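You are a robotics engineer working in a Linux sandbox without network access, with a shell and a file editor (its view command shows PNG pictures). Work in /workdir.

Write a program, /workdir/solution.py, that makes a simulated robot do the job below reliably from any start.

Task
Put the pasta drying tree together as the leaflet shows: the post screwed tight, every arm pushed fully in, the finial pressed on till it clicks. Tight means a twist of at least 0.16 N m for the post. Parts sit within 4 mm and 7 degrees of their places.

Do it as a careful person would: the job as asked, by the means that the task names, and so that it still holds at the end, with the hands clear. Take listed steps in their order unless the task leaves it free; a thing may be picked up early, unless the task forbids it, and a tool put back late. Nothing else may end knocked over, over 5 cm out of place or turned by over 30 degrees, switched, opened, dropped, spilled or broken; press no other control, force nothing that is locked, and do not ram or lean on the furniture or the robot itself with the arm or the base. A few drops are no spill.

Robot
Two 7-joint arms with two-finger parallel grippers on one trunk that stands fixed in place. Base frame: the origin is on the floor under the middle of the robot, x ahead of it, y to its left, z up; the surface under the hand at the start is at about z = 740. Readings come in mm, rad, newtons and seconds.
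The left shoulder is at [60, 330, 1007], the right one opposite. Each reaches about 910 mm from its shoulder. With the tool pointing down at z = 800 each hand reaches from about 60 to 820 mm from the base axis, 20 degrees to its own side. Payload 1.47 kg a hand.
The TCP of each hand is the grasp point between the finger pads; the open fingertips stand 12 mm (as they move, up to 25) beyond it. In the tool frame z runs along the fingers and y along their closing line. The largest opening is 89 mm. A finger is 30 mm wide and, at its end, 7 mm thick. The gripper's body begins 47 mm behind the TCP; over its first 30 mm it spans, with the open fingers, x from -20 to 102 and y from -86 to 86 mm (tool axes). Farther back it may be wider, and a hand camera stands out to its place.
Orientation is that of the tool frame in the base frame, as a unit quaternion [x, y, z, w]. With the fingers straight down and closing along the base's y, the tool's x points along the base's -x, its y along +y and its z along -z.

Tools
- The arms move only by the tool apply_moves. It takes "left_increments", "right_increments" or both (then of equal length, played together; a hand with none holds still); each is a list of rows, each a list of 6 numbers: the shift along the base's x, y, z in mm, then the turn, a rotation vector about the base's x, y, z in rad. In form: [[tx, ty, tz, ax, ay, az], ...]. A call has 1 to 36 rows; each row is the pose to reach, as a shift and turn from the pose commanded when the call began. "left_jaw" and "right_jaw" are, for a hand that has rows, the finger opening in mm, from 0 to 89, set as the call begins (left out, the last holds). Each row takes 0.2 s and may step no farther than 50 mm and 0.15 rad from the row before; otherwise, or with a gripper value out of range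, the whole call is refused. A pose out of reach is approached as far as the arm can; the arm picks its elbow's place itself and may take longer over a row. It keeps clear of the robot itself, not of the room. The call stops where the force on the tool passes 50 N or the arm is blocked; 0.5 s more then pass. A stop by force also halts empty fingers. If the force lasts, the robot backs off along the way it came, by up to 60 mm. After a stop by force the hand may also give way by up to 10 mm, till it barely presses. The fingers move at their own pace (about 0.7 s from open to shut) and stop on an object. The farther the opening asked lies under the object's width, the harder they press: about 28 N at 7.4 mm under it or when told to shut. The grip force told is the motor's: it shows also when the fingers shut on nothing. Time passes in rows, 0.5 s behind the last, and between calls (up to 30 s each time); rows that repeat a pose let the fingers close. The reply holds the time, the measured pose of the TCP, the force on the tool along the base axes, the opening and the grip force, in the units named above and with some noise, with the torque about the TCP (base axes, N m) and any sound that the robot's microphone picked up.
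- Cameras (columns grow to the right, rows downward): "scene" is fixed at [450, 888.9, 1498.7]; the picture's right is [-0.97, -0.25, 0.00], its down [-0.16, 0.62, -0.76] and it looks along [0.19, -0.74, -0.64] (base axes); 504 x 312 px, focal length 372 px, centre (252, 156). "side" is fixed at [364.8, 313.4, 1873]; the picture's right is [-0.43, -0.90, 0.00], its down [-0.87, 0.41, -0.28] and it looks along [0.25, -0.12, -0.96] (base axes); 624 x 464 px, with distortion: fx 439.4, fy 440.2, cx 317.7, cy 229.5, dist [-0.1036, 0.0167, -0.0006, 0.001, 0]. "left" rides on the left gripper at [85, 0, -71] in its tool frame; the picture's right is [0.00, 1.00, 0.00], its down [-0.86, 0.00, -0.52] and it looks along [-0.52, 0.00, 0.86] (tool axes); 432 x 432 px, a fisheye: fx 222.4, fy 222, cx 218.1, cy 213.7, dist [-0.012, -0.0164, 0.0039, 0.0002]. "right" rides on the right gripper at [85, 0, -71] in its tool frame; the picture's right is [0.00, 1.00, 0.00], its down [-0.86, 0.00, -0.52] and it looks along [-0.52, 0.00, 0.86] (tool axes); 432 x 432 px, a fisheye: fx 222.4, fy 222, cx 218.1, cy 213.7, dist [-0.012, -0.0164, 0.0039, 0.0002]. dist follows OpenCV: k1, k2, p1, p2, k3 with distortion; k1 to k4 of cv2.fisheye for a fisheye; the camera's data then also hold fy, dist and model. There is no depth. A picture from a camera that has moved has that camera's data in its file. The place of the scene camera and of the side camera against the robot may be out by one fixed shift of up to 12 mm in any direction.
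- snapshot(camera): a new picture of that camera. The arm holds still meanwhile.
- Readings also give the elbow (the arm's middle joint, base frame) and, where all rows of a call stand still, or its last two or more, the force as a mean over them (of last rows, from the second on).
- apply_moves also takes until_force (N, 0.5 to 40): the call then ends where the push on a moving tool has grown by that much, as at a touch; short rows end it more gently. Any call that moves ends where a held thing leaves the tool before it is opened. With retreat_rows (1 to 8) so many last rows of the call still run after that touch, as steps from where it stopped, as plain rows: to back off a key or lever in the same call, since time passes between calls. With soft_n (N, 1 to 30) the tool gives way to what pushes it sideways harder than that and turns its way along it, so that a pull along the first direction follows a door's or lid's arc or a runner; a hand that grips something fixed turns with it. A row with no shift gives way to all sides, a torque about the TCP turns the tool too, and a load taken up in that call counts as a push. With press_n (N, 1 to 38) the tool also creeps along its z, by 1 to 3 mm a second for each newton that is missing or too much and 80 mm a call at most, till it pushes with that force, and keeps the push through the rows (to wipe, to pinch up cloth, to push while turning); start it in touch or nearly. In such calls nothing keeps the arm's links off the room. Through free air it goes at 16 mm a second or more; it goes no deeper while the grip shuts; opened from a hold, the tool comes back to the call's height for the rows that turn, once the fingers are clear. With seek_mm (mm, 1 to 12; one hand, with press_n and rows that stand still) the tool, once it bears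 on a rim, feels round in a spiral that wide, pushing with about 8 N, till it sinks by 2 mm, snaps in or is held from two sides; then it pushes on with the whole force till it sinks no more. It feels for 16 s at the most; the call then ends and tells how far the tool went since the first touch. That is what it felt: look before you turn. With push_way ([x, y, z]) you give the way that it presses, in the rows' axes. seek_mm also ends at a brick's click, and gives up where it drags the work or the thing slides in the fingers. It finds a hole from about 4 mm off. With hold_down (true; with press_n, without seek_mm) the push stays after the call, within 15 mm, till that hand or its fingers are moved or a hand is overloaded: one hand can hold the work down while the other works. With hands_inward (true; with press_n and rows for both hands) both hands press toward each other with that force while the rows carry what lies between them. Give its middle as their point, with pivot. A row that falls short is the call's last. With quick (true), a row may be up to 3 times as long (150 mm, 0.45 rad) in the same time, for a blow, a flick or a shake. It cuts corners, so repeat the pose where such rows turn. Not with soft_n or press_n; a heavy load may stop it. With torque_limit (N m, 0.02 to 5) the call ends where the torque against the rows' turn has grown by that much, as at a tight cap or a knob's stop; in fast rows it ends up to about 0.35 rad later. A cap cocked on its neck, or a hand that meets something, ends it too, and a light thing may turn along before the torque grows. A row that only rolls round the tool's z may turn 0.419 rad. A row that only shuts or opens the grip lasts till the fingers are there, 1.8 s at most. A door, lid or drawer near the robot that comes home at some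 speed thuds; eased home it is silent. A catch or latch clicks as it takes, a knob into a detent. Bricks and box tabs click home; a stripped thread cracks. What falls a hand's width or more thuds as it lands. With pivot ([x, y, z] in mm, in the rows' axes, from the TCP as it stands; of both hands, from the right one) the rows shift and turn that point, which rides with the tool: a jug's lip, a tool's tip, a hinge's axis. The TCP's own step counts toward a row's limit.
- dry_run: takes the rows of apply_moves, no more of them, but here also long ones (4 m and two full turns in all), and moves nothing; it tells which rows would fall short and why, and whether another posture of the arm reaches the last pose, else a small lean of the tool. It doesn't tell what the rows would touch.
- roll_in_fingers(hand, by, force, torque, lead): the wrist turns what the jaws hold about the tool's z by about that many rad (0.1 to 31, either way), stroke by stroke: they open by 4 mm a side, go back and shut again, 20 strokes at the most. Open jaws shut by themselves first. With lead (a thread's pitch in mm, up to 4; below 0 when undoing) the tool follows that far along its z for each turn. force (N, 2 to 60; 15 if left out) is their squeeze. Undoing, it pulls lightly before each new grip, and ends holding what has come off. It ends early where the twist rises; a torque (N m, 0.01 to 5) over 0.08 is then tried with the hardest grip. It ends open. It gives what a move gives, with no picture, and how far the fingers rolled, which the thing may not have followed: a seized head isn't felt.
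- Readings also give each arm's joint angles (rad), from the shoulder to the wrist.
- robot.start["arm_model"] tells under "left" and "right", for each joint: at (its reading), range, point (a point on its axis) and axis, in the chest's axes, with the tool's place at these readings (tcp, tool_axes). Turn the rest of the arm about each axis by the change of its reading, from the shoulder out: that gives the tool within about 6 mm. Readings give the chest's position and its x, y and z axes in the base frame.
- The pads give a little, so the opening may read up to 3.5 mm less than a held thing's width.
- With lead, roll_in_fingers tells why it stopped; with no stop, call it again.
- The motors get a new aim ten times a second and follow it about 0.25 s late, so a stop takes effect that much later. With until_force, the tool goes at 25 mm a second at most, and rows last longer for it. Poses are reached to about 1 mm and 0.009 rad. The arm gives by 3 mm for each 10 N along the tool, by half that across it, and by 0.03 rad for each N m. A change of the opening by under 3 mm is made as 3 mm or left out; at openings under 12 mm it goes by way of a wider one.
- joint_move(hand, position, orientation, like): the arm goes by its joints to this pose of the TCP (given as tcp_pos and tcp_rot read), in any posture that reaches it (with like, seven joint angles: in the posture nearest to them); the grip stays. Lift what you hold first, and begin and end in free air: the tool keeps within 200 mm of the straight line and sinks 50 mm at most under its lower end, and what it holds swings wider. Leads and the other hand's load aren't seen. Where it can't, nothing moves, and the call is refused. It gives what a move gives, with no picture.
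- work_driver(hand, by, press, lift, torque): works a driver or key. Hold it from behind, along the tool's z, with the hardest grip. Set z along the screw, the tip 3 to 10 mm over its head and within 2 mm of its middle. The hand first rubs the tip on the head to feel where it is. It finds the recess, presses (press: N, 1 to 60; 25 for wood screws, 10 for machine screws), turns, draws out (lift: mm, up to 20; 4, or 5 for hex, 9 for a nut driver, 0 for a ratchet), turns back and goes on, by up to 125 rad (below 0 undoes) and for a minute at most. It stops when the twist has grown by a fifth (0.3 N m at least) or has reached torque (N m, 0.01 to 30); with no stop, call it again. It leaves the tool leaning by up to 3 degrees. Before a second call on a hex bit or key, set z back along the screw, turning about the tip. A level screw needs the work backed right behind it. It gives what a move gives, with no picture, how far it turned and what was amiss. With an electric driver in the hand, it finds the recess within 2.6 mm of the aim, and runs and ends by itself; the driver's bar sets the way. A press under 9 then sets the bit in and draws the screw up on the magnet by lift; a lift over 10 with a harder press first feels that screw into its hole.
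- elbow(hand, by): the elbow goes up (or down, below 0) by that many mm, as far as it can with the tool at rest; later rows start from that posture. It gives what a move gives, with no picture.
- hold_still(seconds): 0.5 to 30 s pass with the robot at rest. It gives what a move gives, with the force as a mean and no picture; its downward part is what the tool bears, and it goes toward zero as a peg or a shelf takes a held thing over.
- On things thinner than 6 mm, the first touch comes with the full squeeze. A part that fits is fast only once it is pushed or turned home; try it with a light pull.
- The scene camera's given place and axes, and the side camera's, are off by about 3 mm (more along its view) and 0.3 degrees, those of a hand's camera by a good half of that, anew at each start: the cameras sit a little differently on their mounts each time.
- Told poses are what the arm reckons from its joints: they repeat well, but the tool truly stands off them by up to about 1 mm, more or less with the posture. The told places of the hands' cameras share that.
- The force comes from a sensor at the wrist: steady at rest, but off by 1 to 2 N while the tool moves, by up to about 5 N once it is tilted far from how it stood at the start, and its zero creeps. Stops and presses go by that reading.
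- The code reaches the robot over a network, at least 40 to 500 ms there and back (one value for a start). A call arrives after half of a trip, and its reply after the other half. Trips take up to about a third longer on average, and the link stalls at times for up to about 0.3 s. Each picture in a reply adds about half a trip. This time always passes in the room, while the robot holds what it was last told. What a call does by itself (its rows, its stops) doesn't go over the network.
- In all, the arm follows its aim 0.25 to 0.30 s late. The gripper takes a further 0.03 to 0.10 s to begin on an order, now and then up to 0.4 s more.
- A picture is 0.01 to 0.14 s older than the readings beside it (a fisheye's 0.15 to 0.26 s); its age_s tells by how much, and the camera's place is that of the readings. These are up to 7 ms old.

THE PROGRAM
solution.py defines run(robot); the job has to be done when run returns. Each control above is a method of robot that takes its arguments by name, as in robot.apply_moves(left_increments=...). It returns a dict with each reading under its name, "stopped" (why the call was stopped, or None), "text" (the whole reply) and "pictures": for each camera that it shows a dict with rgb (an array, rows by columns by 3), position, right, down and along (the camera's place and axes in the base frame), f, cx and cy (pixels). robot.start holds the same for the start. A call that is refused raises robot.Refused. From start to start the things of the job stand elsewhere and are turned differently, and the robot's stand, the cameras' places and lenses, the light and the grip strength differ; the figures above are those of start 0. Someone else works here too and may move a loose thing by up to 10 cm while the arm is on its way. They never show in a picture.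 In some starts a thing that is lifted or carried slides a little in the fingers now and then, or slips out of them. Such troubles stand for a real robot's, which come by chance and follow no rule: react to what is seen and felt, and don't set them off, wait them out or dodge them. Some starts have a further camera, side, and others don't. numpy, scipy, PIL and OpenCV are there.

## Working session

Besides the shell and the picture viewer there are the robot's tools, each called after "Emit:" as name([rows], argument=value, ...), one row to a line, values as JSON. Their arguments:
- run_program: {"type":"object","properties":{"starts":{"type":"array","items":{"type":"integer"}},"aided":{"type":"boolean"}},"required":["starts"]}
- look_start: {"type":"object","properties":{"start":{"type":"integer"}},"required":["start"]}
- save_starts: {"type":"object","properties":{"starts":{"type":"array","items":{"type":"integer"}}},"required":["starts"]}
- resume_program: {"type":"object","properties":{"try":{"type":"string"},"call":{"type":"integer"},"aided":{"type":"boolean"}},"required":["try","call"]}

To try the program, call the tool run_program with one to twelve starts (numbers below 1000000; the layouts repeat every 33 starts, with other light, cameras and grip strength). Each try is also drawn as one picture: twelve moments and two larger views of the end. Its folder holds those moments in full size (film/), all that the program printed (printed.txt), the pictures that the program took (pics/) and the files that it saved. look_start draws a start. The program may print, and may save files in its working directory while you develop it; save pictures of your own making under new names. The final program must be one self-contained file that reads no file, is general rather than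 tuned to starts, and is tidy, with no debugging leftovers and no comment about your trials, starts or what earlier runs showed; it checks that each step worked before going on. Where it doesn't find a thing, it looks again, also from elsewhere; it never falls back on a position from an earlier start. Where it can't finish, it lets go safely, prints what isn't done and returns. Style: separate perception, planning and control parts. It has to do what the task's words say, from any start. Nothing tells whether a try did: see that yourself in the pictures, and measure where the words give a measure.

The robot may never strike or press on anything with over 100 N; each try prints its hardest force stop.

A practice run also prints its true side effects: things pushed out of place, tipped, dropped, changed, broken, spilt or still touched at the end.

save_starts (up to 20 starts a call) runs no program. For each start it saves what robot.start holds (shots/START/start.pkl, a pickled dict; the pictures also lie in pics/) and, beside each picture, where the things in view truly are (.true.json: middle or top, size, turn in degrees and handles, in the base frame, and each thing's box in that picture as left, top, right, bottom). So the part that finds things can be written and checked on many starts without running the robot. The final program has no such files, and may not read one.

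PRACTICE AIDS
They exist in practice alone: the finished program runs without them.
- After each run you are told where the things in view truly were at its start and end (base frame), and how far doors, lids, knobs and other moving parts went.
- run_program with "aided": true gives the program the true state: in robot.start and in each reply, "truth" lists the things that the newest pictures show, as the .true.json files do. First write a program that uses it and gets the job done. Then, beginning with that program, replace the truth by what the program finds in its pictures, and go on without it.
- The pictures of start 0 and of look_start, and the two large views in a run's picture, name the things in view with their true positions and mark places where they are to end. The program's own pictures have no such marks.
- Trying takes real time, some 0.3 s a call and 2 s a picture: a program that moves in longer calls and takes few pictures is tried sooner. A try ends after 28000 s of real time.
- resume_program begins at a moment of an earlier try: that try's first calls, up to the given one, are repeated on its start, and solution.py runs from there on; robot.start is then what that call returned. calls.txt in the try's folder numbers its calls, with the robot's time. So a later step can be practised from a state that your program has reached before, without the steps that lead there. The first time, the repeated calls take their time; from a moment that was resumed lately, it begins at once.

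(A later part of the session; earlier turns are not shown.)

```bash
cd /workdir && cat src/e_task.py | sed -n 1,420p
```

```text
# =============================================================================
# The job
# =============================================================================

TIGHT, TIGHTENING = 0.22, 0.27      # N m: the least twist to accept, and the twist to go for
VIEWPOINTS = np.array([(600, 430, 1150), (600, -430, 1150), (650, 120, 1230), (650, -120, 1230),
                       (330, 60, 1230), (330, 500, 1100), (330, -500, 1100)], float)
GOLDEN_ANGLE = np.pi * (3 - np.sqrt(5))


class Job:
    """The leaflet's steps in their order: post, head, arms from low to high, finial."""

    def __init__(self, robot):
        readings = dict(robot.start)
        self.robot, self.world = robot, World()
        self.hands = left, right = [Hand(robot, side, readings) for side in SIDES]
        left.other, right.other = right, left
        self.eyes = Eyes(robot, self.hands, self.world)
        self.planner = Planner(self.world)
        self.room_known = self.tight = self.clicked = self.checked = False
        self.to_turn = 0.0          # what the post still has to be turned, at the most
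        self.proud = []             # fitted arms that stand out
        self.station = None

    # ---- the order of work --------------------------------------------------

    def steps_left(self):
        world = self.world
        arms = len(world.fitted_arms())
        steps = [("the post is not on the base", self.stand_post, world.post.state == "fitted"),
                 ("the post is not screwed tight", self.screw_post, self.tight),
                 ("the head is not on the post", self.fit_head, world.head.state == "fitted"),
                 ("an arm is not pushed fully in", self.push_arm, not self.proud),
                 (f"only {arms} of {len(world.arms)} arms are in", self.fit_arm, arms == len(world.arms)),
                 ("the arms have not been looked over", self.look_over, self.checked),
                 ("the finial is not on the head", self.fit_finial, world.finial.state == "fitted"),
                 ("the finial has not clicked", self.press_finial, self.clicked)]
        return [(lack, step) for lack, step, done in steps if not done]

    def work(self):
        in_a_row = in_all = 0
        while self.steps_left() and in_a_row < 10 and in_all < 40:
            try:
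                if in_a_row or not self.room_known:
                    self.take_stock(put_down=in_a_row % 2 == 0)
                self.steps_left()[0][1]()
                in_a_row = 0
            except Setback as setback:
                print(f"Setback: {setback}.")
                in_a_row, in_all = in_a_row + 1, in_all + 1

    def finish(self):
        """Leave nothing in the hands, take them away, and say how far the job got."""
        actions = Hand.withdraw, partial(self.put_down, for_good=True), self.park
        for action, _, hand in itertools.product(actions, range(2), self.hands):
            try:
                action(hand)
            except Setback as setback:
                print(f"While clearing up: {setback}.")
        lacks = [lack for lack, _ in self.steps_left()]
        print("Not done: " + "; ".join(lacks) + "." if lacks else "The tree is put together.")

    # ---- getting about and looking ------------------------------------------

    def travel(self, hand, joints):
        hand.withdraw()
        if not hand.other.stays and joints is not hand.lookout:
            self.park(hand.other)
        route = self.planner.travel(hand, joints)
        if route is None:
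            raise Setback(f"the {hand.side} arm has no clear way")
        for posture in route:
            hand.go_by_joints(posture)

    def park(self, hand):
        hand.withdraw()
        if not hand.parked:
            self.travel(hand, hand.lookout)

    def go_to(self, hand, path, what):
        """Bring a hand to where a path begins."""
        if path is None:
            raise Setback(f"the {hand.side} hand has no way to {what}")
        self.travel(hand, path.first)

    def way_over_tree(self, height, tilts=(0.0,)):
        """The hand that comes down best on the tree to this height, and its path."""
        self.require(self.world.base)
        for hand in self.hands:
            self.put_down(hand)
        ways = [(path.cost + 4 * tilt, hand, path) for hand in self.hands for tilt in tilts
                if (path := self.planner.way_from_above(hand, height, tilt=tilt))]
        if not ways:
            raise Setback("no hand gets over the tree")
        return min(ways, key=lambda way: way[0])[1:]

    def come_over_tree(self, hand, path):
        """Go to where a path down on the tree begins and centre there; returns where it then ends."""
        world, planned = self.world, self.world.base.pose.foot
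        self.travel(hand, path.first)
        hand.set_jaw(62)
        view = self.eyes.hand_view(hand)
        self.eyes.follow(view, world.base)
        if world.head.state == "fitted":
            self.eyes.measure_head(view, [3 * X, 3 * Y])
        positions = path.positions + world.base.pose.foot - planned
        hand.move(path.rotation, positions[STAGE])
        hand.way_out = [hand.aim]
        return positions[GOAL]

    def take_stock(self, put_down):
        """Take the empty hands back and see where everything is, from more places if need be."""
        world, self.station = self.world, None
        for hand in self.hands:
            hand.withdraw()
        for hand in sorted(self.hands, key=lambda hand: self.planner.travel(hand, hand.lookout) is None):
            if not hand.part:
                self.park(hand)
        if self.room_known:
            views = [self.eyes.hand_view(hand) for hand in self.hands]
        else:
            views, self.room_known = self.eyes.learn_room(), True
        self.eyes.confirm(views)
        lost = [part for part in world.kit if part.pose is None]
        if not any(self.eyes.search(views) for views in itertools.chain([views], self.further_views())):
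            for part in world.kit:
                part.astray |= part.pose is None
        if world.fitted_arms() and world.base.pose is not None:
            self.eyes.measure_arms(views)
        for part in lost:
            if part.astray and part.pose is not None and part is not world.base and part.state == "loose":
                self.inspect(part)
        for hand in self.hands if put_down else ():
            self.put_down(hand)

    def look_from(self, *spots):
        """Views down from these spots, by a hand that gets to all of them; none if there is no such hand."""
        for hand in sorted(self.hands, key=lambda hand: (hand.stays, length(hand.arm.shoulder - spots[0]))):
            if all(self.planner.way_to_view(hand, spot) for spot in spots):
                views = []
                for spot in spots:
                    self.go_to(hand, self.planner.way_to_view(hand, spot), "a viewpoint")
                    views.append(self.eyes.hand_view(hand))
                return views
        return []

    def further_views(self):
        for camera in ("scene", "side"):
            if camera in self.robot.start["pictures"]:
                yield [self.eyes.fixed_view(camera)]
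        yield from filter(None, map(self.look_from, VIEWPOINTS))

    def inspect(self, part):
        """Look from two sides at a part that has gone astray, for it may lie on something."""
        across = Y if part.pose.upright else unit(np.cross(UP, part.pose.axis))
        for height in (190, 280, 460):
            over = at_height(part.middle, TABLE + height)
            if views := self.look_from(over + 0.29 * height * across, over - 0.29 * height * across):
                return self.eyes.triangulate(views, part)

    @staticmethod
    def require(part):
        if part.pose is None:
            raise Setback(f"the {part.shape.name} cannot be found")

    # ---- handling parts -----------------------------------------------------

    def close_on(self, grasp, drag=None):
        """Come down on a loose part, measuring it on the way, and shut the jaws on it."""
        hand, part, hold, path = grasp.hand, grasp.part, grasp.hold, grasp.path
        self.planner.tries[hand, part, hold] += 1
        self.travel(hand, path.first)
        hand.set_jaw(hold.opening)
        for place in (STAGE, HOVER) if length(path.positions[HOVER] - hand.position) > 35 else (HOVER,):
            if place == HOVER:
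                hand.advance(path.rotation, path.positions[HOVER])
            self.eyes.follow(self.eyes.hand_view(hand), part)
            path = self.planner.way_to_take(hand, part, hold, drag, only=path.index)
            if path is None or length(turn_vector(path.rotation @ hand.rotation.T)) > 0.4:
                raise Setback(f"the {part.shape.name} has to be taken in another way")
        hand.move(path.rotation, path.positions[HOVER])
        hand.way_out.append(hand.aim)
        goal = path.positions[GOAL]
        if hand.feel(goal, 4, (0, 4)) and length(hand.position - goal) > 3:
            part.doubted = True
            raise Setback(f"the fingers touched something on their way to the {part.shape.name}")
        hand.grip(hold.width, part.shape.name)

    def take(self, grasp):
        hand, part = grasp.hand, grasp.part
        self.close_on(grasp)
        hand.in_hand = tip_first(part.shape, grasp.hold.centred(part.pose.seen_from(hand.rotation, hand.position)))
        hand.part, part.state, part.astray = part, "held", False
        hand.way_out[1:] = [(hand.aim[0], hand.aim[1] + 18 * UP)]
        hand.withdraw()

    @staticmethod
    def leave(hand, pose, state, path):
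        """Open the jaws and go away from a part that has been put in its place."""
        hand.part.pose, hand.part.state = pose, state
        hand.way_out = [(hand.aim[0], hand.position + spot - path.positions[GOAL])
                        for spot in path.positions[:GOAL:-1]]
        hand.release()
        hand.withdraw()

    def put_down(self, hand, keep_clear=None, for_good=False):
        """Put what the hand carries in a free place."""
        if hand.part:
            keep_clear = keep_clear or self.tree_disc()
            path, pose = self.planner.way_to_rest(hand, hand.part, hand.in_hand, keep_clear, for_good)
            self.go_to(hand, path, f"a free place for the {hand.part.shape.name}")
            hand.advance(path.rotation, path.positions[HOVER])
            hand.feel(path.positions[GOAL] - 6 * UP, 3, (0, 12))
            self.leave(hand, pose, "loose", path)

    def tree_disc(self):
        base = self.world.base.pose
        return [] if base is None else [at_height(base.foot, BASE.radius + 70)]

    def shift(self, parts, keep_clear):
        """Move one of these loose parts out of these discs (x, y, radius), to where it can be taken for fitting."""
        planner, hands = self.planner, [hand for hand in self.hands if not hand.part]
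        for part in parts:
            if grasp := planner.grasp(part, "shift", hands,
                                      lambda hand, in_hand: planner.way_to_rest(hand, part, in_hand, keep_clear)[0]):
                self.take(grasp)
                return self.put_down(grasp.hand, keep_clear)
        raise Setback(f"the {parts[0].shape.name} is out of reach")

    def fetch(self, part, onward):
        """Get a part into a hand, held so that onward(hand, in_hand) finds a way; returns the hand."""
        self.require(part)
        for hand in self.hands:
            if hand.part is part and onward(hand, hand.in_hand):
                return hand
            self.put_down(hand)
        grasp = self.planner.grasp(part, "fit", self.hands, onward)
        if grasp is None:
            self.shift([part], self.tree_disc())
            grasp = self.planner.grasp(part, "fit", self.hands, onward)
        if grasp is None:
            raise Setback(f"the {part.shape.name} cannot be brought to its place")
        self.take(grasp)
        return grasp.hand

    def bring_over(self, part, height, depth):
        """Bring a part over a pin this long on the tree's axis; returns the hand and its path."""
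        world = self.world

        def way(hand, in_hand):
            return self.planner.way_to_set(hand, part.shape, in_hand, Pose(world.on_axis(height), UP), depth)

        self.require(world.base)
        hand = self.fetch(part, way)
        path = way(hand, hand.in_hand)
        self.go_to(hand, path, "the top of the tree")
        self.eyes.follow(self.eyes.hand_view(hand), world.base)
        hand.move(*tool_pose(hand.in_hand, Pose(world.on_axis(hand.held_pose.foot[2]), UP), hand.aim[0][:, 1]))
        hand.way_out = [hand.aim]
        return hand, path

    def hover(self, hand, foot):
        """Hold the carried part upright with its foot here, and see how it sits; returns the view."""
        hand.move(*tool_pose(hand.in_hand, Pose(foot, UP), hand.aim[0][:, 1]))
        view = self.eyes.hand_view(hand)
        self.eyes.measure_held(hand, view)
        return view

    @staticmethod
    def push_in(hand, seat, depth, force):
        """Slide the held part along its axis into a seat this deep; returns how far short it stops."""
        rotation, position = tool_pose(hand.in_hand, seat, hand.aim[0][:, 1])
        hand.move(rotation, position + max(hand.short_of(seat), depth + 4) * seat.axis)
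        hand.feel(position - 8 * seat.axis, force, (0, 12), (depth + 4, depth + 13))
        return hand.short_of(seat)

    def find_pin(self, hand, height, depth, spacing, count):
        """Lower the held part over a pin, at spots ever farther from the measured one; tells whether it went on.

        A touch above the pin's top means that the part has slid down in the fingers; the search then starts over.
        """
        index = 0
        for _ in range(count):
            spot = self.world.on_axis(height) + spacing * np.sqrt(index) * level(GOLDEN_ANGLE * index)
            short = self.push_in(hand, Pose(spot, UP), depth, 4)
            if short < -3.5:
                raise Setback(f"the {hand.part.shape.name} has gone down beside its pin")
            if short < depth - 4:
                self.world.place_tree(spot)
                return True
            index += 1
            if short > depth + 1.5:
                hand.in_hand, index = hand.in_hand.shifted((depth - short) * hand.in_hand.axis), 0
            hand.shift(11 * UP)
        return False

    def stack(self, part, height, depth):
        """Set a part over a pin this long on the tree's axis; returns the hand and its path."""
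        world = self.world
        hand, path = self.bring_over(part, height, depth)
        for spacing in (1.0, 1.3, 1.8):
            self.eyes.follow(self.hover(hand, world.on_axis(height + depth + 28)), world.base)
            if self.find_pin(hand, height, depth, spacing, 10):
                return hand, path
        raise Setback(f"the {part.shape.name} does not go onto its pin")

    @staticmethod
    def touch_top(hand, goal):
        """Feel down with shut fingers; returns how far over the goal they touch, or None."""
        hand.set_jaw(0)
        return hand.position[2] - goal[2] if hand.feel(goal - 5 * UP, 3, (0, 18)) else None

    # ---- the base and the post ----------------------------------------------

    def place_base(self):
        """Slide the base by its stud to where both hands reach over it."""
        world = self.world
        for _ in range(5):
            self.require(world.base)
            site, blockers, usable = plan_site(world, np.array([hand.arm.shoulder for hand in self.hands]))
            drag = site - world.base.pose.foot
            if not usable:
                raise Setback("there is no place for the base that both hands reach")
            if length(drag) < 1:
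                return
            for hand in self.hands:
                self.put_down(hand)
            if blockers:
                track = np.linspace(world.base.pose.foot, site, 8)
                self.shift(blockers, [at_height(spot, BASE.radius + 50) for spot in track])
                continue
            grasp = self.planner.grasp(world.base, "shift", self.hands, drag=drag)
            if grasp is None:
                raise Setback("the base is out of reach")
            hand = grasp.hand
            self.close_on(grasp, drag)
            start = hand.position
            try:
                hand.move(hand.aim[0], hand.aim[1] + site - world.base.pose.foot, pace=0.3)
            finally:
                moved = hand.position - start
                hand.way_out = [(rotation, position + moved) for rotation, position in hand.way_out[:1]]
                world.place_tree(world.base.pose.foot + moved)
            hand.withdraw()
            self.eyes.follow(self.eyes.hand_view(hand), world.base)
        raise Setback("the base does not come to a good place")

    def stand_post(self):
        world = self.world
        self.place_base()
        hand, path = self.stack(world.post, BASE_TOP + THREAD_LENGTH, STUD_LENGTH - THREAD_LENGTH)
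        self.leave(hand, Pose(world.on_axis(BASE_TOP + THREAD_LENGTH), UP), "fitted", path)
        self.to_turn = 2 * np.pi * (THREAD_TURNS + 0.3)

    def screw_post(self):
        """Run the post down its thread, then tighten it while the other hand holds the base down."""
        world = self.world
        hand, path = self.way_over_tree(SHOULDER + 10)
        goal = self.come_over_tree(hand, path)
        try:
            if hand.feel(goal, 5):
                raise Setback("the fingers touched something on their way to the post")
            self.run_down(hand)
            world.place_tree(hand.position)
            self.tighten(hand)
        finally:
            hand.way_out = [(hand.aim[0], at_height(hand.position, path.positions[STAGE, 2]))]
        hand.withdraw()
        hand.way_out = [hand.aim]
        proud = self.touch_top(hand, world.on_axis(SHOULDER + TENON_LENGTH + fingertip(0)))
        hand.withdraw()
        if proud is None or proud > THREAD_LENGTH / 2:
            self.to_turn = 2 * np.pi * THREAD_TURNS
            raise Setback("the post is not down on the base")
        self.tight = True

    def grip_post(self, hand):
        try:
            hand.grip(2 * POST.radius, "post")
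        except Setback:
            if hand.opening < 15:
                self.world.post.lose()
            raise

    def run_down(self, hand):
        """Turn the post in long strokes. The base is free and turns along once the post is down."""
        while self.to_turn > 0:
            hand.roll(hand.roll_room(1))
            self.grip_post(hand)
            hand.shift(-UP)
            stroke = hand.roll_room(-1)
            if hand.roll(-stroke):
                raise Setback("the post does not turn")
            self.to_turn -= stroke
            hand.release()

    def tighten(self, hand):
        helper = hand.other
        away = heading_of(hand.position - helper.arm.shoulder)
        hand.roll(np.clip((away + 0.3 - heading_of(hand.rotation[:, 0])) % (2 * np.pi), 0.9, hand.roll_room(1)))
        hand.busy = True
        path = self.planner.way_to_brace(helper)
        helper.set_jaw(0)
        self.go_to(helper, path, "the rim of the base")
        helper.advance(path.rotation, path.positions[HOVER])
        if not helper.feel(path.positions[GOAL] - 8 * UP, 3, (0, 10)):
            raise Setback("the base is not felt under the fingers")
        helper.press(-UP, 15, hold_down=True)
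        for _ in range(9):
            slack, start = hand.torque[2], hand.rotation
            self.grip_post(hand)
            hand.roll(-0.8, step=0.04, torque_limit=TIGHTENING)
            twist = abs(hand.torque[2] - slack)
            hand.release()
            if twist >= TIGHT:
                print(f"The post is tight, at {twist:.2f} N m.")
                helper.withdraw()
                return
            hand.roll(turn_vector(start @ hand.rotation.T)[2])
```

```bash
cd /workdir && cat src/e_task.py | sed -n 420,700p
```

```text
            hand.roll(turn_vector(start @ hand.rotation.T)[2])
        self.to_turn = 2 * np.pi * THREAD_TURNS
        raise Setback("the post does not get tight")

    # ---- the head and the arms ----------------------------------------------

    def fit_head(self):
        world = self.world
        hand, path = self.stack(world.head, SHOULDER, TENON_LENGTH)
        if abs(hand.held_pose.foot[2] - SHOULDER) > 3:
            hand.press(-UP, 12)
            self.eyes.measure_held(hand, self.eyes.hand_view(hand))
        if hand.held_pose.foot[2] - SHOULDER > 4:
            raise Setback("the head does not go all the way down")
        self.leave(hand, Pose(world.on_axis(SHOULDER), UP), "fitted", path)

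    def fit_arm(self):
        """Fit an arm to the lowest empty hole, and look whether it is fully in."""
        world = self.world
        self.require(world.base)
        holes = sorted(set(range(len(world.arms))) - {arm.hole for arm in world.fitted_arms()})
        hand = self.fetch_arm(holes)
        arm, path = hand.part, self.face_hole(hand, hand.in_hand, holes[0])
        home = self.insert_arm(hand, holes[0])
        arm.hole = holes[0]
        self.proud.append(arm)
        self.leave(hand, world.arm_pose(arm.hole), "fitted", path)
        world.turn_head(world.hole_heading)
        protrusion = self.eyes.protrusion([self.eyes.hand_view(hand)], arm)
        if protrusion is None:
            self.miss(arm)
        if home and protrusion < 2.5:
            self.proud.remove(arm)
        print(f"Arm {arm.hole + 1} is in its hole.")

    def miss(self, arm):
        self.proud = [other for other in self.proud if other is not arm]
        arm.lose()
        raise Setback("an arm has not stayed in its hole")

    def fetch_arm(self, holes):
        """Get an arm into a hand and settle which hand holds the head; returns the hand with the arm."""
        world, planner = self.world, self.planner
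        for _ in range(4):
            for hand in self.hands:
                if hand.part:
                    self.station = planner.station(hand, hand.in_hand, holes)
                    if self.station:
                        return hand
                    self.put_down(hand)
            arms = [arm for arm in world.parts("loose") if arm.shape is DOWEL]
            if not arms:
                raise Setback("no further arm can be found")
            if station := self.station:
                hand = station.holder.other
                own = [arm for arm in arms if arm.middle[1] * np.sign(hand.arm.shoulder[1]) > 0]
                if grasp := self.best_arm(own, hand, lambda *held: planner.way_to_hole(*held, holes[0], station)):
                    self.take(grasp)
                    return hand
                self.leave_station()
            grasps = [grasp for hand in self.hands if (grasp := self.best_arm(arms, hand))]
            for grasp in sorted(grasps, key=lambda grasp: grasp.cost):
                if planner.station(grasp.hand, tip_first(DOWEL, grasp.hold.in_hand()), holes):
                    self.take(grasp)
                    break
            else:
                self.shift(arms, self.tree_disc())
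        raise Setback("no arm can be brought to the head")

    def best_arm(self, arms, hand, onward=None):
        grasps = [self.planner.grasp(arm, "fit", [hand], onward) for arm in arms]
        return min(filter(None, grasps), key=lambda grasp: grasp.cost, default=None)

    def leave_station(self):
        self.station = None
        for hand in self.hands:
            hand.withdraw()

    def face_hole(self, hand, in_hand, hole):
        """Bring the hand before the head, and have the other turn a hole toward it; returns the way in."""
        world, station, holder = self.world, self.station, hand.other
        path = self.planner.way_to_hole(hand, in_hand, hole, station)
        self.go_to(hand, path, "the head")
        if not holder.busy:
            hand.busy = True
            self.come_over_tree(holder, station.holder_path)
            if holder.feel(world.on_axis(holder_height(world)), 4):
                raise Setback("the fingers touched something on their way to the head")
            holder.busy = True
        if world.hole_heading is None:
            self.find_holes(hand)
        self.turn_head(wrap(station.heading - world.hole_heading - HOLE_ANGLES[hole]))
        return path

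    def find_holes(self, hand):
        """Look at the bare head from the side, turning it if its holes do not show well."""
        heading = self.station.heading
        hand.advance(hand.aim[0], hand.aim[1] - 110 * level(heading) + 25 * UP)
        for _ in range(4):
            view = self.eyes.hand_view(hand)
            self.eyes.measure_head(view, [2 * level(heading + np.pi / 2)])
            if self.eyes.measure_holes(view):
                return hand.withdraw()
            self.turn_head(1.2)
        raise Setback("the holes in the head cannot be made out")

    def turn_head(self, angle):
        """Turn the head on its tenon. The holder ends as it began, and presses the tree onto the table."""
        world, holder = self.world, self.station.holder
        holder.release()
        self.eyes.measure_head(self.eyes.hand_view(holder), [2 * X, 2 * Y])
        holder.move(self.station.holder_path.rotation, world.on_axis(holder_height(world)))
        top = holder.way_out[0][1][2]
        try:
            run_up = np.sign(angle) * min(abs(angle), holder.roll_room(-np.sign(angle)))
            holder.roll(-run_up)
            holder.grip(2 * HEAD.radius, "head")
            start = holder.rotation
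            holder.roll(angle, step=0.2)
            if world.hole_heading is not None:
                world.turn_head(world.hole_heading + heading_of(holder.rotation[:, 0]) - heading_of(start[:, 0]))
            if abs(angle - run_up) > 0.05:
                holder.release()
                holder.roll(run_up - angle)
                holder.grip(2 * HEAD.radius, "head")
        finally:
            holder.way_out = [(holder.aim[0], at_height(holder.position, top))]
        holder.shift(-2.5 * UP)

    def insert_arm(self, hand, hole):
        """Push the held arm into a hole; tells whether it went to the bottom.

        If it meets the rim it has slid in the fingers: it is measured anew, then tried higher and lower.
        """
        world, eyes = self.world, self.eyes

        def stand_off(gap):
            seat = world.arm_pose(hole)
            return tool_pose(hand.in_hand, seat.shifted((HOLE_DEPTH + gap) * seat.axis), hand.aim[0][:, 1])

        hand.advance(*stand_off(45))
        for attempt, pitch in enumerate((0, 0, -0.024, 0.024, -0.048, 0.048, -0.072)):
            if attempt < 2:
                hand.move(*stand_off(12), pace=0.4)
                view = eyes.hand_view(hand)
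                eyes.measure_head(view, [2 * np.cross(UP, world.arm_pose(hole).axis)])
                eyes.measure_held(hand, view, touched=attempt > 0)
                rise, measured = attempt * eyes.measure_hole(view, hole), hand.in_hand
            hand.in_hand = measured.turned(pitch * Y, ARM_GRIP)
            seat = world.arm_pose(hole).shifted(rise * UP)
            short = self.push_in(hand, seat, HOLE_DEPTH, 5)
            if 3 < short < HOLE_DEPTH - 6:
                hand.press(-seat.axis, 7)
                short = hand.short_of(seat)
            if short < 10:
                return -6.5 < short < 3
            if short > HOLE_DEPTH - 6 and attempt == 0:
                hand.in_hand = hand.in_hand.shifted((HOLE_DEPTH - short) * hand.in_hand.axis)
            hand.way_out[1:] = [stand_off(12)]
        raise Setback("the arm does not go into its hole")

    def push_arm(self):
        """Push home an arm that stands out, with shut fingers on its end."""
        world, arm = self.world, self.proud[0]
        self.require(world.base)
        if not (self.station and self.planner.way_to_hole(self.station.holder.other, PUSHING, arm.hole, self.station)):
            self.leave_station()
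            stations = [self.planner.station(hand, PUSHING, [arm.hole]) for hand in self.hands]
            self.station = min(filter(None, stations), key=lambda station: station.cost, default=None)
        if self.station is None:
            raise Setback("the arm that stands out cannot be reached")
        hand = self.station.holder.other
        hand.set_jaw(0)
        path = self.face_hole(hand, PUSHING, arm.hole)
        if self.eyes.protrusion([self.eyes.hand_view(hand)], arm) is None:
            self.miss(arm)
        rotation, position = tool_pose(PUSHING, world.arm_pose(arm.hole), path.rotation[:, 1])
        outward, position = level(heading_of(arm.pose.axis)), position - ARM_DROOP * DOWEL.length * UP
        hand.advance(rotation, position + 30 * outward)
        touched = hand.feel(position - 6 * outward, 5, (0, 14))
        if touched and (hand.position - position) @ outward > 2:
            hand.press(-outward, 7)
        short = (hand.position - position) @ outward
        hand.withdraw()
        if not touched or short > 3:
            raise Setback("the arm does not go fully in")
        self.proud.remove(arm)

    def look_over(self):
        """See from above that every arm is still fully in."""
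        world, eyes = self.world, self.eyes
        self.require(world.base)
        self.leave_station()
        for hand in self.hands:
            self.put_down(hand)
            hand.set_jaw(0)
        over = world.on_axis(HEAD_TOP + 200)
        views = self.look_from(over + 35 * Y, over - 35 * Y) or self.look_from(over - 80 * X)
        if not views:
            raise Setback("no hand gets over the tree to look at it")
        eyes.follow(views[0], world.base)
        eyes.measure_arms(views)
        for arm in world.fitted_arms():
            protrusion = eyes.protrusion(views, arm)
            if protrusion is None:
                self.miss(arm)
            if protrusion > 1.8:
                self.proud.append(arm)
        self.checked = True

    # ---- the finial ---------------------------------------------------------

    def fit_finial(self):
        self.leave_station()
        for hand in self.hands:
            hand.clicked = False
        hand, path = self.bring_over(self.world.finial, HEAD_TOP, PEG_LENGTH)
        self.find_peg(hand)
        self.press_till_click(hand, (10, 14, 18))
        self.leave(hand, Pose(self.world.on_axis(HEAD_TOP), UP), "fitted", path)

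    def find_peg(self, hand):
        """Set the finial on its peg, which is measured with the finial held beside it."""
        world = self.world
        for spacing in (0.4, 0.5, 0.7):
            beside = world.on_axis(HEAD_TOP + PEG_LENGTH + 20) - 45 * level(heading_of(hand.rotation[:, 0]))
            self.eyes.measure_head(self.hover(hand, beside), [3 * X, 3 * Y], above=140)
            if self.find_pin(hand, HEAD_TOP, PEG_LENGTH, spacing, 20):
                return
        raise Setback("the finial does not go onto its peg")

    def press_till_click(self, hand, forces):
        for force in forces:
            if not hand.clicked:
                hand.press(-UP, force)
        if hand.clicked:
            print("The finial has clicked.")
            self.clicked, self.checked = True, False

    def press_finial(self):
        """Press on the ball with shut fingers, harder than the grip could."""
        finial = self.world.finial
        hand, path = self.way_over_tree(HEAD_TOP + FINIAL.length + fingertip(0), (0.0, 0.15, 0.3))
        proud = self.touch_top(hand, self.come_over_tree(hand, path))
        if proud is None:
            finial.lose()
        elif proud > PEG_LENGTH - 2:
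            finial.state, finial.pose = "loose", finial.pose.shifted(proud * UP)
        if finial.state != "fitted":
            raise Setback("the finial is not on its peg")
        self.press_till_click(hand, (18, 25, 32, 38))
        hand.withdraw()
        if not self.clicked:
            raise Setback("the finial does not click")


def run(robot):
    job = Job(robot)
    try:
        job.work()
    finally:
        job.finish()
```

```bash
cd /workdir && cat src/a_model.py
```

```text
"""Assemble a wooden pasta drying tree with a two-armed robot.

The program has five parts: the model of the kit and the gripper, perception,
planning, control, and the job itself. Lengths are in mm, angles in rad, and
places in the robot's base frame unless a name says otherwise.
"""
import copy
import heapq
import itertools
from collections import Counter
from dataclasses import dataclass, replace
from functools import partial

import cv2
import numpy as np
from scipy.spatial.distance import cdist
from scipy.spatial.transform import Rotation

# =============================================================================
# Model: geometry helpers, the kit and the gripper
# =============================================================================

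X, Y, UP = np.eye(3)
SIDES = ("left", "right")


class Setback(Exception):
    """A step did not work out; it may be tried again."""


class Refusal(Setback):
    """The robot would not do what was asked, and has not moved."""


def unit(vector):
    vector = np.asarray(vector, float)
    return vector / (np.linalg.norm(vector, axis=-1, keepdims=True) + 1e-12)


def length(vector):
    return np.linalg.norm(vector, axis=-1)


def wrap(angle):
    return (angle + np.pi) % (2 * np.pi) - np.pi


def ramp(value, low, high):
    return np.clip((value - low) / (high - low), 0.0, 1.0)


def level(heading):
    """The horizontal unit vector with this heading."""
    return np.stack([np.cos(heading), np.sin(heading), np.zeros_like(heading)], -1)


def heading_of(vector):
    return np.arctan2(vector[..., 1], vector[..., 0])


def at_height(point, z):
    return np.array([point[0], point[1], z])


def turn(vector):
    return Rotation.from_rotvec(vector).as_matrix()


def turn_vector(rotation):
    return Rotation.from_matrix(rotation).as_rotvec()


def turn_onto(start, goal):
    """The shortest rotation that takes one direction to another."""
    normal = np.cross(start, goal)
    return turn(unit(normal) * np.arctan2(length(normal), start @ goal))


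def frame(z, y):
    """The rotation with this z axis and a y axis as near to y as may be."""
    x, z = np.broadcast_arrays(unit(np.cross(y, z)), unit(z))
    return np.stack([x, np.cross(z, x), z], -1)


def pointing(heading, tilt):
    """A hand that leans from straight down toward its camera's heading (or away, below 0)."""
    return frame(level(heading) * np.sin(tilt) - UP * np.cos(tilt), level(heading - np.pi / 2))


@dataclass(frozen=True, eq=False)
class Pose:
    """Where a turned part is: the middle of its foot and the direction of its axis."""
    foot: np.ndarray
    axis: np.ndarray

    def point(self, along):
        return self.foot + np.multiply.outer(along, self.axis)

    def moved(self, rotation, shift):
        return Pose(rotation @ self.foot + shift, rotation @ self.axis)

    def seen_from(self, rotation, origin):
        return Pose(rotation.T @ (self.foot - origin), rotation.T @ self.axis)

    def shifted(self, shift):
        return Pose(self.foot + shift, self.axis)

    def turned(self, vector, along):
        """The pose after a turn about a point of the axis."""
        axis = turn(vector) @ self.axis
        return Pose(self.point(along) - along * axis, axis)

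    def reversed(self, span):
        return Pose(self.point(span), -self.axis)

    @property
    def upright(self):
        return self.axis[2] > 0.9

    @property
    def rotation(self):
        return frame(self.axis, Y if self.upright else UP)


class Shape:
    """A turned part, made of convex pieces that are each a list of (height, radius)."""

    def __init__(self, name, colour, *pieces, body=None):
        self.name, self.colour = name, colour
        self.pieces = [np.array(piece, float) for piece in pieces]
        self.length, self.radius = np.vstack(self.pieces).max(0)
        self.body = body or self.length     # the length that looks the same end for end

    def radius_at(self, along):
        return np.max([np.interp(along, *piece.T, left=0, right=0) for piece in self.pieces], 0)

    def clouds(self, pose):
        """For each piece, points whose convex hull it is."""
        angles = np.linspace(0, 2 * np.pi, 96 if self.radius > 50 else 48, endpoint=False)
        ring = level(angles) @ turn_onto(UP if pose.axis[2] > 0 else -UP, pose.axis).T
        return [np.vstack([pose.point(along) + radius * ring for along, radius in piece])
                for piece in self.pieces]


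TABLE = 740.0
BASE = Shape("base", "pale", [(4, 95), (16.5, 95), (26, 87)])
POST = Shape("post", "pale", [(0, 21), (16, 21), (22, 18)], [(22, 18), (88, 18)],
             [(88, 18), (94, 21), (110, 21)], [(110, 11), (131, 11), (134, 8)], body=110)
HEAD = Shape("head", "dark", [(0, 21), (162, 21)], [(162, 5), (172, 5)], body=162)
FINIAL = Shape("finial", "pale", [(0, 15), (4.5, 15)],
               [(12.5, 10.3), (17, 14.2), (21, 15.7), (24, 16), (27, 15.5), (30, 13.8), (33, 10.6), (36, 4)])
DOWEL = Shape("arm", "pale", [(0, 4.5), (1.5, 6), (158.5, 6), (160, 4.5)])
FITTED_DOWEL = Shape("arm", "pale", [(30, 6), (158.5, 6), (160, 4.5)])      # what stands out of the head

BASE_TOP = TABLE + 26
SHOULDER = BASE_TOP + 110            # of the screwed-in post; the head stands on it
HEAD_TOP = SHOULDER + 162
THREAD_TURNS, THREAD_LENGTH = 4, 5.0
STUD_LENGTH, TENON_LENGTH, PEG_LENGTH = 12.0, 24.0, 10.0
HOLE_HEIGHTS = 35.5 + 16.0 * np.arange(8)           # over the head's foot
HOLE_ANGLES = np.radians(135.0) * np.arange(8)      # from the lowest hole
HOLE_RADIUS, HOLE_DEPTH = 6.5, 30.0
ARM_START = HEAD.radius - HOLE_DEPTH                # inner end of a fitted arm, from the axis
ARM_DROOP = 0.033                                   # of a fitted arm, by the play in its hole
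REST_HEIGHT = TABLE + 20                            # of an arm's axis on its rest
LEAFLET_WIDTH, LEAFLET_HEIGHT, LEAFLET_LEAN = 420.0, 265.0, 134.0

# How each part can rest: the height of its middle and whether it lies. The usual way comes first.
RESTING = {
    BASE: [(TABLE + 13, False)],
    HEAD: [(TABLE + 86, False), (TABLE + 21, True)],
    POST: [(TABLE + 21, True), (TABLE + 67, False)],
    DOWEL: [(REST_HEIGHT, True), (TABLE + 6, True), (BASE_TOP + 6, True)],
    FINIAL: [(TABLE + 18, False), (TABLE + 16, True), (BASE_TOP + 18, False), (BASE_TOP + 16, True)],
}

FINGER_WIDTH, FINGER_THICKNESS = 30.0, 7.0
CAMERA_IN_TOOL = np.array([85.0, 0.0, -71.0])
CAMERA_TILT = np.radians(31)         # of a hand whose camera looks straight down


def fingertip(opening):
    """How far the fingertips stand beyond the TCP; they swing on links as they shut."""
    return np.sqrt(55.0 ** 2 - (opening / 2 - 9) ** 2) - 30.0


def finger_balls(opening):
    """Balls (x, y, z, radius) in the tool frame that cover the fingers and their links."""
    y, z = opening / 2, fingertip(opening)
    one = [(x, y + 3.5, z - 3.5, 3.5) for x in (-12, -4, 4, 12)]
    one += [(x, y + 6, z - back, 6) for x in (-9.5, 0, 9.5) for back in (13, 23, 33)]
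    one += [(0, y + 14, z - 46, 14), (0, y + 26, z - 61, 16), (0, y / 2 + 36, z / 2 - 76, 18)]
    return np.vstack([one, np.multiply(one, (1, -1, 1, 1))])


BODY_BALLS = np.array([(0, y, -64, 22) for y in (-36, -12, 12, 36)]
                      + [(0, -24, -102, 40), (0, 24, -102, 40), (0, 0, -145, 48)], float)
CAMERA_BALLS = np.array([(86, 0, -78, 23), (66, 0, -106, 14), (48, 0, -124, 14)], float)


def hand_balls(opening):
    return np.vstack([finger_balls(opening), BODY_BALLS, CAMERA_BALLS])


def part_balls(shape, pose):
    along = np.linspace(shape.radius, shape.length - shape.radius, int(shape.length / shape.radius / 1.5) + 1)
    return np.column_stack([pose.point(along), np.full(len(along), 1.2 * shape.radius)])


def place_balls(balls, rotation, position):
    """Balls of the tool frame in the base frame; the poses may be stacked."""
    centres = balls[:, :3] @ np.swapaxes(rotation, -1, -2) + position[..., None, :]
    return np.concatenate([centres, np.broadcast_to(balls[:, 3:], centres.shape[:-1] + (1,))], -1)


@dataclass(frozen=True, eq=False)
class Solid:
    """A box (three half sizes) or a cylinder about its z (radius, half length), with the room it needs."""
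    centre: np.ndarray
    rotation: np.ndarray
    half: tuple
    room: float

    def gap(self, balls):
        local = (balls[..., :3] - self.centre) @ self.rotation
        if len(self.half) == 2:
            local = np.stack([length(local[..., :2]), local[..., 2]], -1)
        over = np.abs(local) - self.half
        return length(np.maximum(over, 0)) + np.minimum(over.max(-1), 0) - balls[..., 3] - self.room


@dataclass(eq=False)
class Part:
    shape: Shape
    pose: Pose = None               # None while its place is not known
    state: str = "loose"            # or "held", or "fitted"
    hole: int = None                # of a fitted arm
    astray: bool = False            # whether it may rest in an unusual way
    doubted: bool = False           # whether a close look has failed to find it at its place

    def lose(self):
        self.state, self.pose, self.hole, self.astray = "loose", None, None, True

    @property
    def middle(self):
        return self.pose.point(self.shape.length / 2)

    def clouds(self):
        return (self.shape if self.hole is None else FITTED_DOWEL).clouds(self.pose)

    def solids(self, room):
        return [Solid(self.pose.point((piece[0, 0] + piece[-1, 0]) / 2), self.pose.rotation,
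                      (piece[:, 1].max(), (piece[-1, 0] - piece[0, 0]) / 2), room)
                for piece in self.shape.pieces]


class World:
    """What is known of the table and the things on it."""

    def __init__(self):
        self.front, self.wall, self.slope = 300.0, 950.0, 0.0
        self.leaflet = None
        self.base, self.post, self.head, self.finial = (Part(shape) for shape in (BASE, POST, HEAD, FINIAL))
        self.arms = [Part(DOWEL) for _ in HOLE_HEIGHTS]
        self.slots = []             # poses of arms on the rests, also of those taken since
        self.hole_heading = None    # of the lowest hole in the fitted head

    @property
    def kit(self):
        return [self.base, self.head, self.post, *self.arms, self.finial]

    def parts(self, *states):
        return [part for part in self.kit if part.state in states and part.pose is not None]

    def tree(self):
        return [self.base] + self.parts("fitted")

    def fitted_arms(self):
        return [arm for arm in self.arms if arm.state == "fitted"]

    def loose_top(self):
        """The height over which a hand passes anything loose, wherever that has been put."""
        return TABLE + (185 if self.head.state == "loose" else 75)

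    def on_axis(self, z):
        return at_height(self.base.pose.foot, z)

    def arm_pose(self, hole, heading=None):
        """The pose of an arm that is fully in this hole, as the head stands or while the hole has this heading."""
        heading = self.hole_heading + HOLE_ANGLES[hole] if heading is None else heading
        return Pose(self.on_axis(SHOULDER + HOLE_HEIGHTS[hole]) + ARM_START * level(heading), level(heading))

    def place_tree(self, middle):
        """Put the base here, and with it all that is fitted to it."""
        self.base.pose = Pose(at_height(middle, TABLE), UP)
        for part, z in ((self.post, BASE_TOP), (self.head, SHOULDER), (self.finial, HEAD_TOP)):
            if part.state == "fitted":
                part.pose = Pose(self.on_axis(z), UP)
        self.turn_head(self.hole_heading)

    def turn_head(self, hole_heading):
        self.hole_heading = hole_heading
        for arm in self.fitted_arms():
            seat = self.arm_pose(arm.hole)
            arm.pose = Pose(seat.foot, unit(seat.axis - ARM_DROOP * UP))

    def inside_table(self, spots):
        """How far spots are from the table's front edge and from the wall."""
        x = spots[..., 0] - self.slope * spots[..., 1]
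        return np.minimum(x - self.front, self.wall - x)

    def rests(self):
        solids = []
        for slot in self.slots:
            rotation, middle = frame(UP, np.cross(UP, slot.axis)), slot.point(DOWEL.length / 2)
            solids.append(Solid(at_height(middle, TABLE), rotation, (56, 24, 5), 0.5))
            solids += [Solid(at_height(middle + side * slot.axis, TABLE), rotation, (7, 24, 21), 1.5)
                       for side in (-56, 56)]
        return solids

    def furniture(self):
        solids = [Solid(np.array([self.wall + 500, 0, TABLE]), turn(-np.arctan(self.slope) * UP),
                        (500, 2000, 2000), 25)]
        if self.leaflet is not None:
            edge, heading = self.leaflet
            rise = LEAFLET_LEAN * level(heading) + LEAFLET_HEIGHT * UP
            rotation = frame(rise, level(heading + np.pi / 2))
            solids.append(Solid(edge + rise / 2 + 50 * rotation[:, 0], rotation,
                                (50, LEAFLET_WIDTH / 2, length(rise) / 2), 10))
        return solids
```

```bash
cd /workdir && cat src/d_control.py
```

```text
# =============================================================================
# Control
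# =============================================================================

class Hand:
    """Moves one arm, and keeps track of what its gripper holds."""

    def __init__(self, robot, side, readings):
        self.robot, self.side, self.readings = robot, side, readings
        self.arm = Arm(robot.start, side)
        self.other = None
        self.mount_error = np.zeros(3)
        self.commanded = None       # rotation and position, while they are known
        self.width = None           # of what the jaws are shut on
        self.part = None            # that it carries
        self.in_hand = None         # that part's pose in the tool frame
        self.way_out = []           # tool poses that lead back to free air, the nearest last
        self.busy = False           # whether it works on the tree together with the other hand
        self.clicked = False
        rotation = pointing(0.0, CAMERA_TILT)
        position = np.array([390, 0.88 * self.arm.shoulder[1], TABLE + 510]) - rotation @ CAMERA_IN_TOOL
        self.lookout = self.arm.postures(rotation[None], position[None])[0][0, 0]

    def reading(self, name):
        return np.array(self.readings[f"{self.side}_{name}"], float)

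    position = property(lambda self: self.reading("tcp_pos"))
    rotation = property(lambda self: Rotation.from_quat(self.reading("tcp_rot")).as_matrix())
    joints = property(lambda self: self.reading("joint angles"))
    opening = property(lambda self: float(np.clip(self.reading("gripper_width"), 0, 89)))
    force = property(lambda self: self.reading("contact_force"))
    torque = property(lambda self: self.reading("ft_torque"))
    aim = property(lambda self: self.commanded or (self.rotation, self.position))
    stays = property(lambda self: self.busy or self.part is not None)
    parked = property(lambda self: np.abs(self.joints - self.lookout).max() < 0.25)
    held_pose = property(lambda self: self.in_hand.moved(self.rotation, self.position))

    def short_of(self, seat):
        """How far the held part still has to go along its axis to take this pose."""
        return (self.held_pose.foot - seat.foot) @ seat.axis

    def tool_balls(self):
        balls = hand_balls(self.opening)
        return np.vstack([balls, part_balls(self.part.shape, self.in_hand)]) if self.part else balls

    def balls(self, joints=None):
        return self.arm.balls((self.joints if joints is None else joints)[None], self.tool_balls())[0]

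    def call(self, control, **arguments):
        try:
            reply = getattr(self.robot, control)(**arguments)
        except self.robot.Refused as refusal:
            raise Refusal(f"the {self.side} arm refused: {refusal}") from refusal
        self.readings.update(reply)
        self.clicked |= any(sound in str(reply.get("heard")) for sound in ("snap", "click"))
        if self.part and self.opening < self.width - 4.5:
            part, self.part = self.part, None
            part.lose()
            raise Setback(f"the {part.shape.name} slipped out of the fingers")
        return reply

    def picture(self):
        return self.call("snapshot", camera=self.side)["pictures"][self.side]

    def run(self, rows, jaw=None, **options):
        """Play rows, which count from the commanded pose; returns why they were stopped, or None."""
        rows, before, self.commanded = np.asarray(rows, float), self.commanded, None
        if jaw is not None:
            options[f"{self.side}_jaw"] = float(jaw)
        stopped = self.call("apply_moves", **{f"{self.side}_increments": rows.tolist()}, **options)["stopped"]
        if before and not stopped and length(before[1] + rows[-1, :3] - self.position) < 12:
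            self.commanded = turn(rows[-1, 3:]) @ before[0], before[1] + rows[-1, :3]
        elif before or stopped or rows.any():
            self.commanded = self.rotation, self.position
        return stopped

    def move(self, rotation, position, pace=0.7):
        """Go straight to a pose, starting and ending gently. After a press, the first go falls short."""
        for goes_left in (0,) if self.commanded else (2, 1, 0):
            step = np.append(position - self.aim[1], turn_vector(rotation @ self.aim[0].T))
            count = int(np.clip(np.ceil(1.5 * max(length(step[:3]) / 48, length(step[3:]) / 0.145) / pace), 1, 35))
            share = np.append(np.arange(1, count + 1) / count, 1)
            stopped = self.run(np.outer(share ** 2 * (3 - 2 * share), step))
            if stopped or not goes_left or length(position - self.position) < 3:
                break
            self.commanded = None
        if stopped or length(position - self.position) > 15:
            raise Setback(f"the {self.side} hand was held up ({stopped or 'out of reach'})")

    def advance(self, rotation, position):
        """Move, and remember the way back."""
        self.way_out.append(self.aim)
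        self.move(rotation, position)

    def shift(self, vector):
        self.run([np.append(vector, np.zeros(3))])

    def feel(self, goal, force, *slow):
        """Go toward a position until a touch, slowly in these ranges of the way left; tells whether it touched."""
        way = goal - self.aim[1]
        left = np.linspace(length(way), 0, 200)
        paces = np.full(len(left), 5.0)
        for low, high in slow:
            paces[(left >= low) & (left <= high)] = 1.0
        rows = np.cumsum(length(way) / len(left) / paces)
        count = int(np.clip(np.ceil(rows[-1]), 1, 35))
        shares = np.interp(np.linspace(0, rows[-1], count + 1)[1:], rows, np.linspace(0, 1, len(left)))
        return bool(self.run(np.outer(np.append(shares, 1), np.append(way, np.zeros(3))), until_force=force))

    def press(self, way, force, **options):
        """Push with this force. The commanded pose then lies deeper than the tool by an unknown amount."""
        if not self.run(np.zeros((5, 6)), press_n=force, push_way=list(map(float, way)), **options):
            self.commanded = None

    def roll(self, angle, step=0.4, **options):
        """Turn about the vertical through the TCP, with the tool pointing straight down."""
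        count = int(np.clip(np.ceil(abs(angle) / step), 1, 35))
        rows = np.outer(np.append(np.arange(1, count + 1), count) * angle / count, np.append(np.zeros(3), UP))
        return self.run(rows, **options) if abs(angle) > 0.005 else None

    def roll_room(self, direction):
        """How far the wrist can still roll counterclockwise (1) or clockwise (-1), seen from above."""
        wrist = self.joints[6]
        room = wrist - self.arm.low[6] if direction * self.arm.roll_sign > 0 else self.arm.high[6] - wrist
        return max(room - 0.12, 0.0)

    def set_jaw(self, opening):
        for _ in range(3):
            if abs(self.opening - opening) >= 4:
                self.run(np.zeros((1, 6)), opening)

    def grip(self, width, name):
        """Shut the jaws on a thing this wide."""
        self.width = width
        self.run(np.zeros((1, 6)), 0)
        for _ in range(3):
            if self.opening > width + 1.5:
                self.run(np.zeros((1, 6)), 0)
        if not width - 4 < self.opening < width + 2.5:
            raise Setback(f"the {self.side} hand did not get hold of the {name}")

    def release(self):
        width, self.width, self.part = self.width, None, None
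        if width is not None:
            self.set_jaw(min(max(width, self.opening) + 18, 89))

    def withdraw(self):
        """Let go of anything that it does not carry, and go back to free air the way it came."""
        self.busy = False
        if not self.part:
            self.release()
        while self.way_out:
            self.move(*self.way_out.pop())

    def go_by_joints(self, joints, halvings=3):
        """Go to a posture; a move that the robot refuses as a whole is made in halves."""
        rotation, position = (value[0] for value in self.arm.forward(joints[None])[:2])
        self.commanded = None
        try:
            reply = self.call("joint_move", hand=self.side, position=position.tolist(), like=joints.tolist(),
                              orientation=Rotation.from_matrix(rotation).as_quat().tolist())
        except Refusal:
            if not halvings:
                raise
            self.go_by_joints((self.joints + joints) / 2, halvings - 1)
            return self.go_by_joints(joints, halvings - 1)
        if reply["stopped"]:
            raise Setback(f"the {self.side} arm was held up ({reply['stopped']})")
        self.commanded = rotation, position
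```

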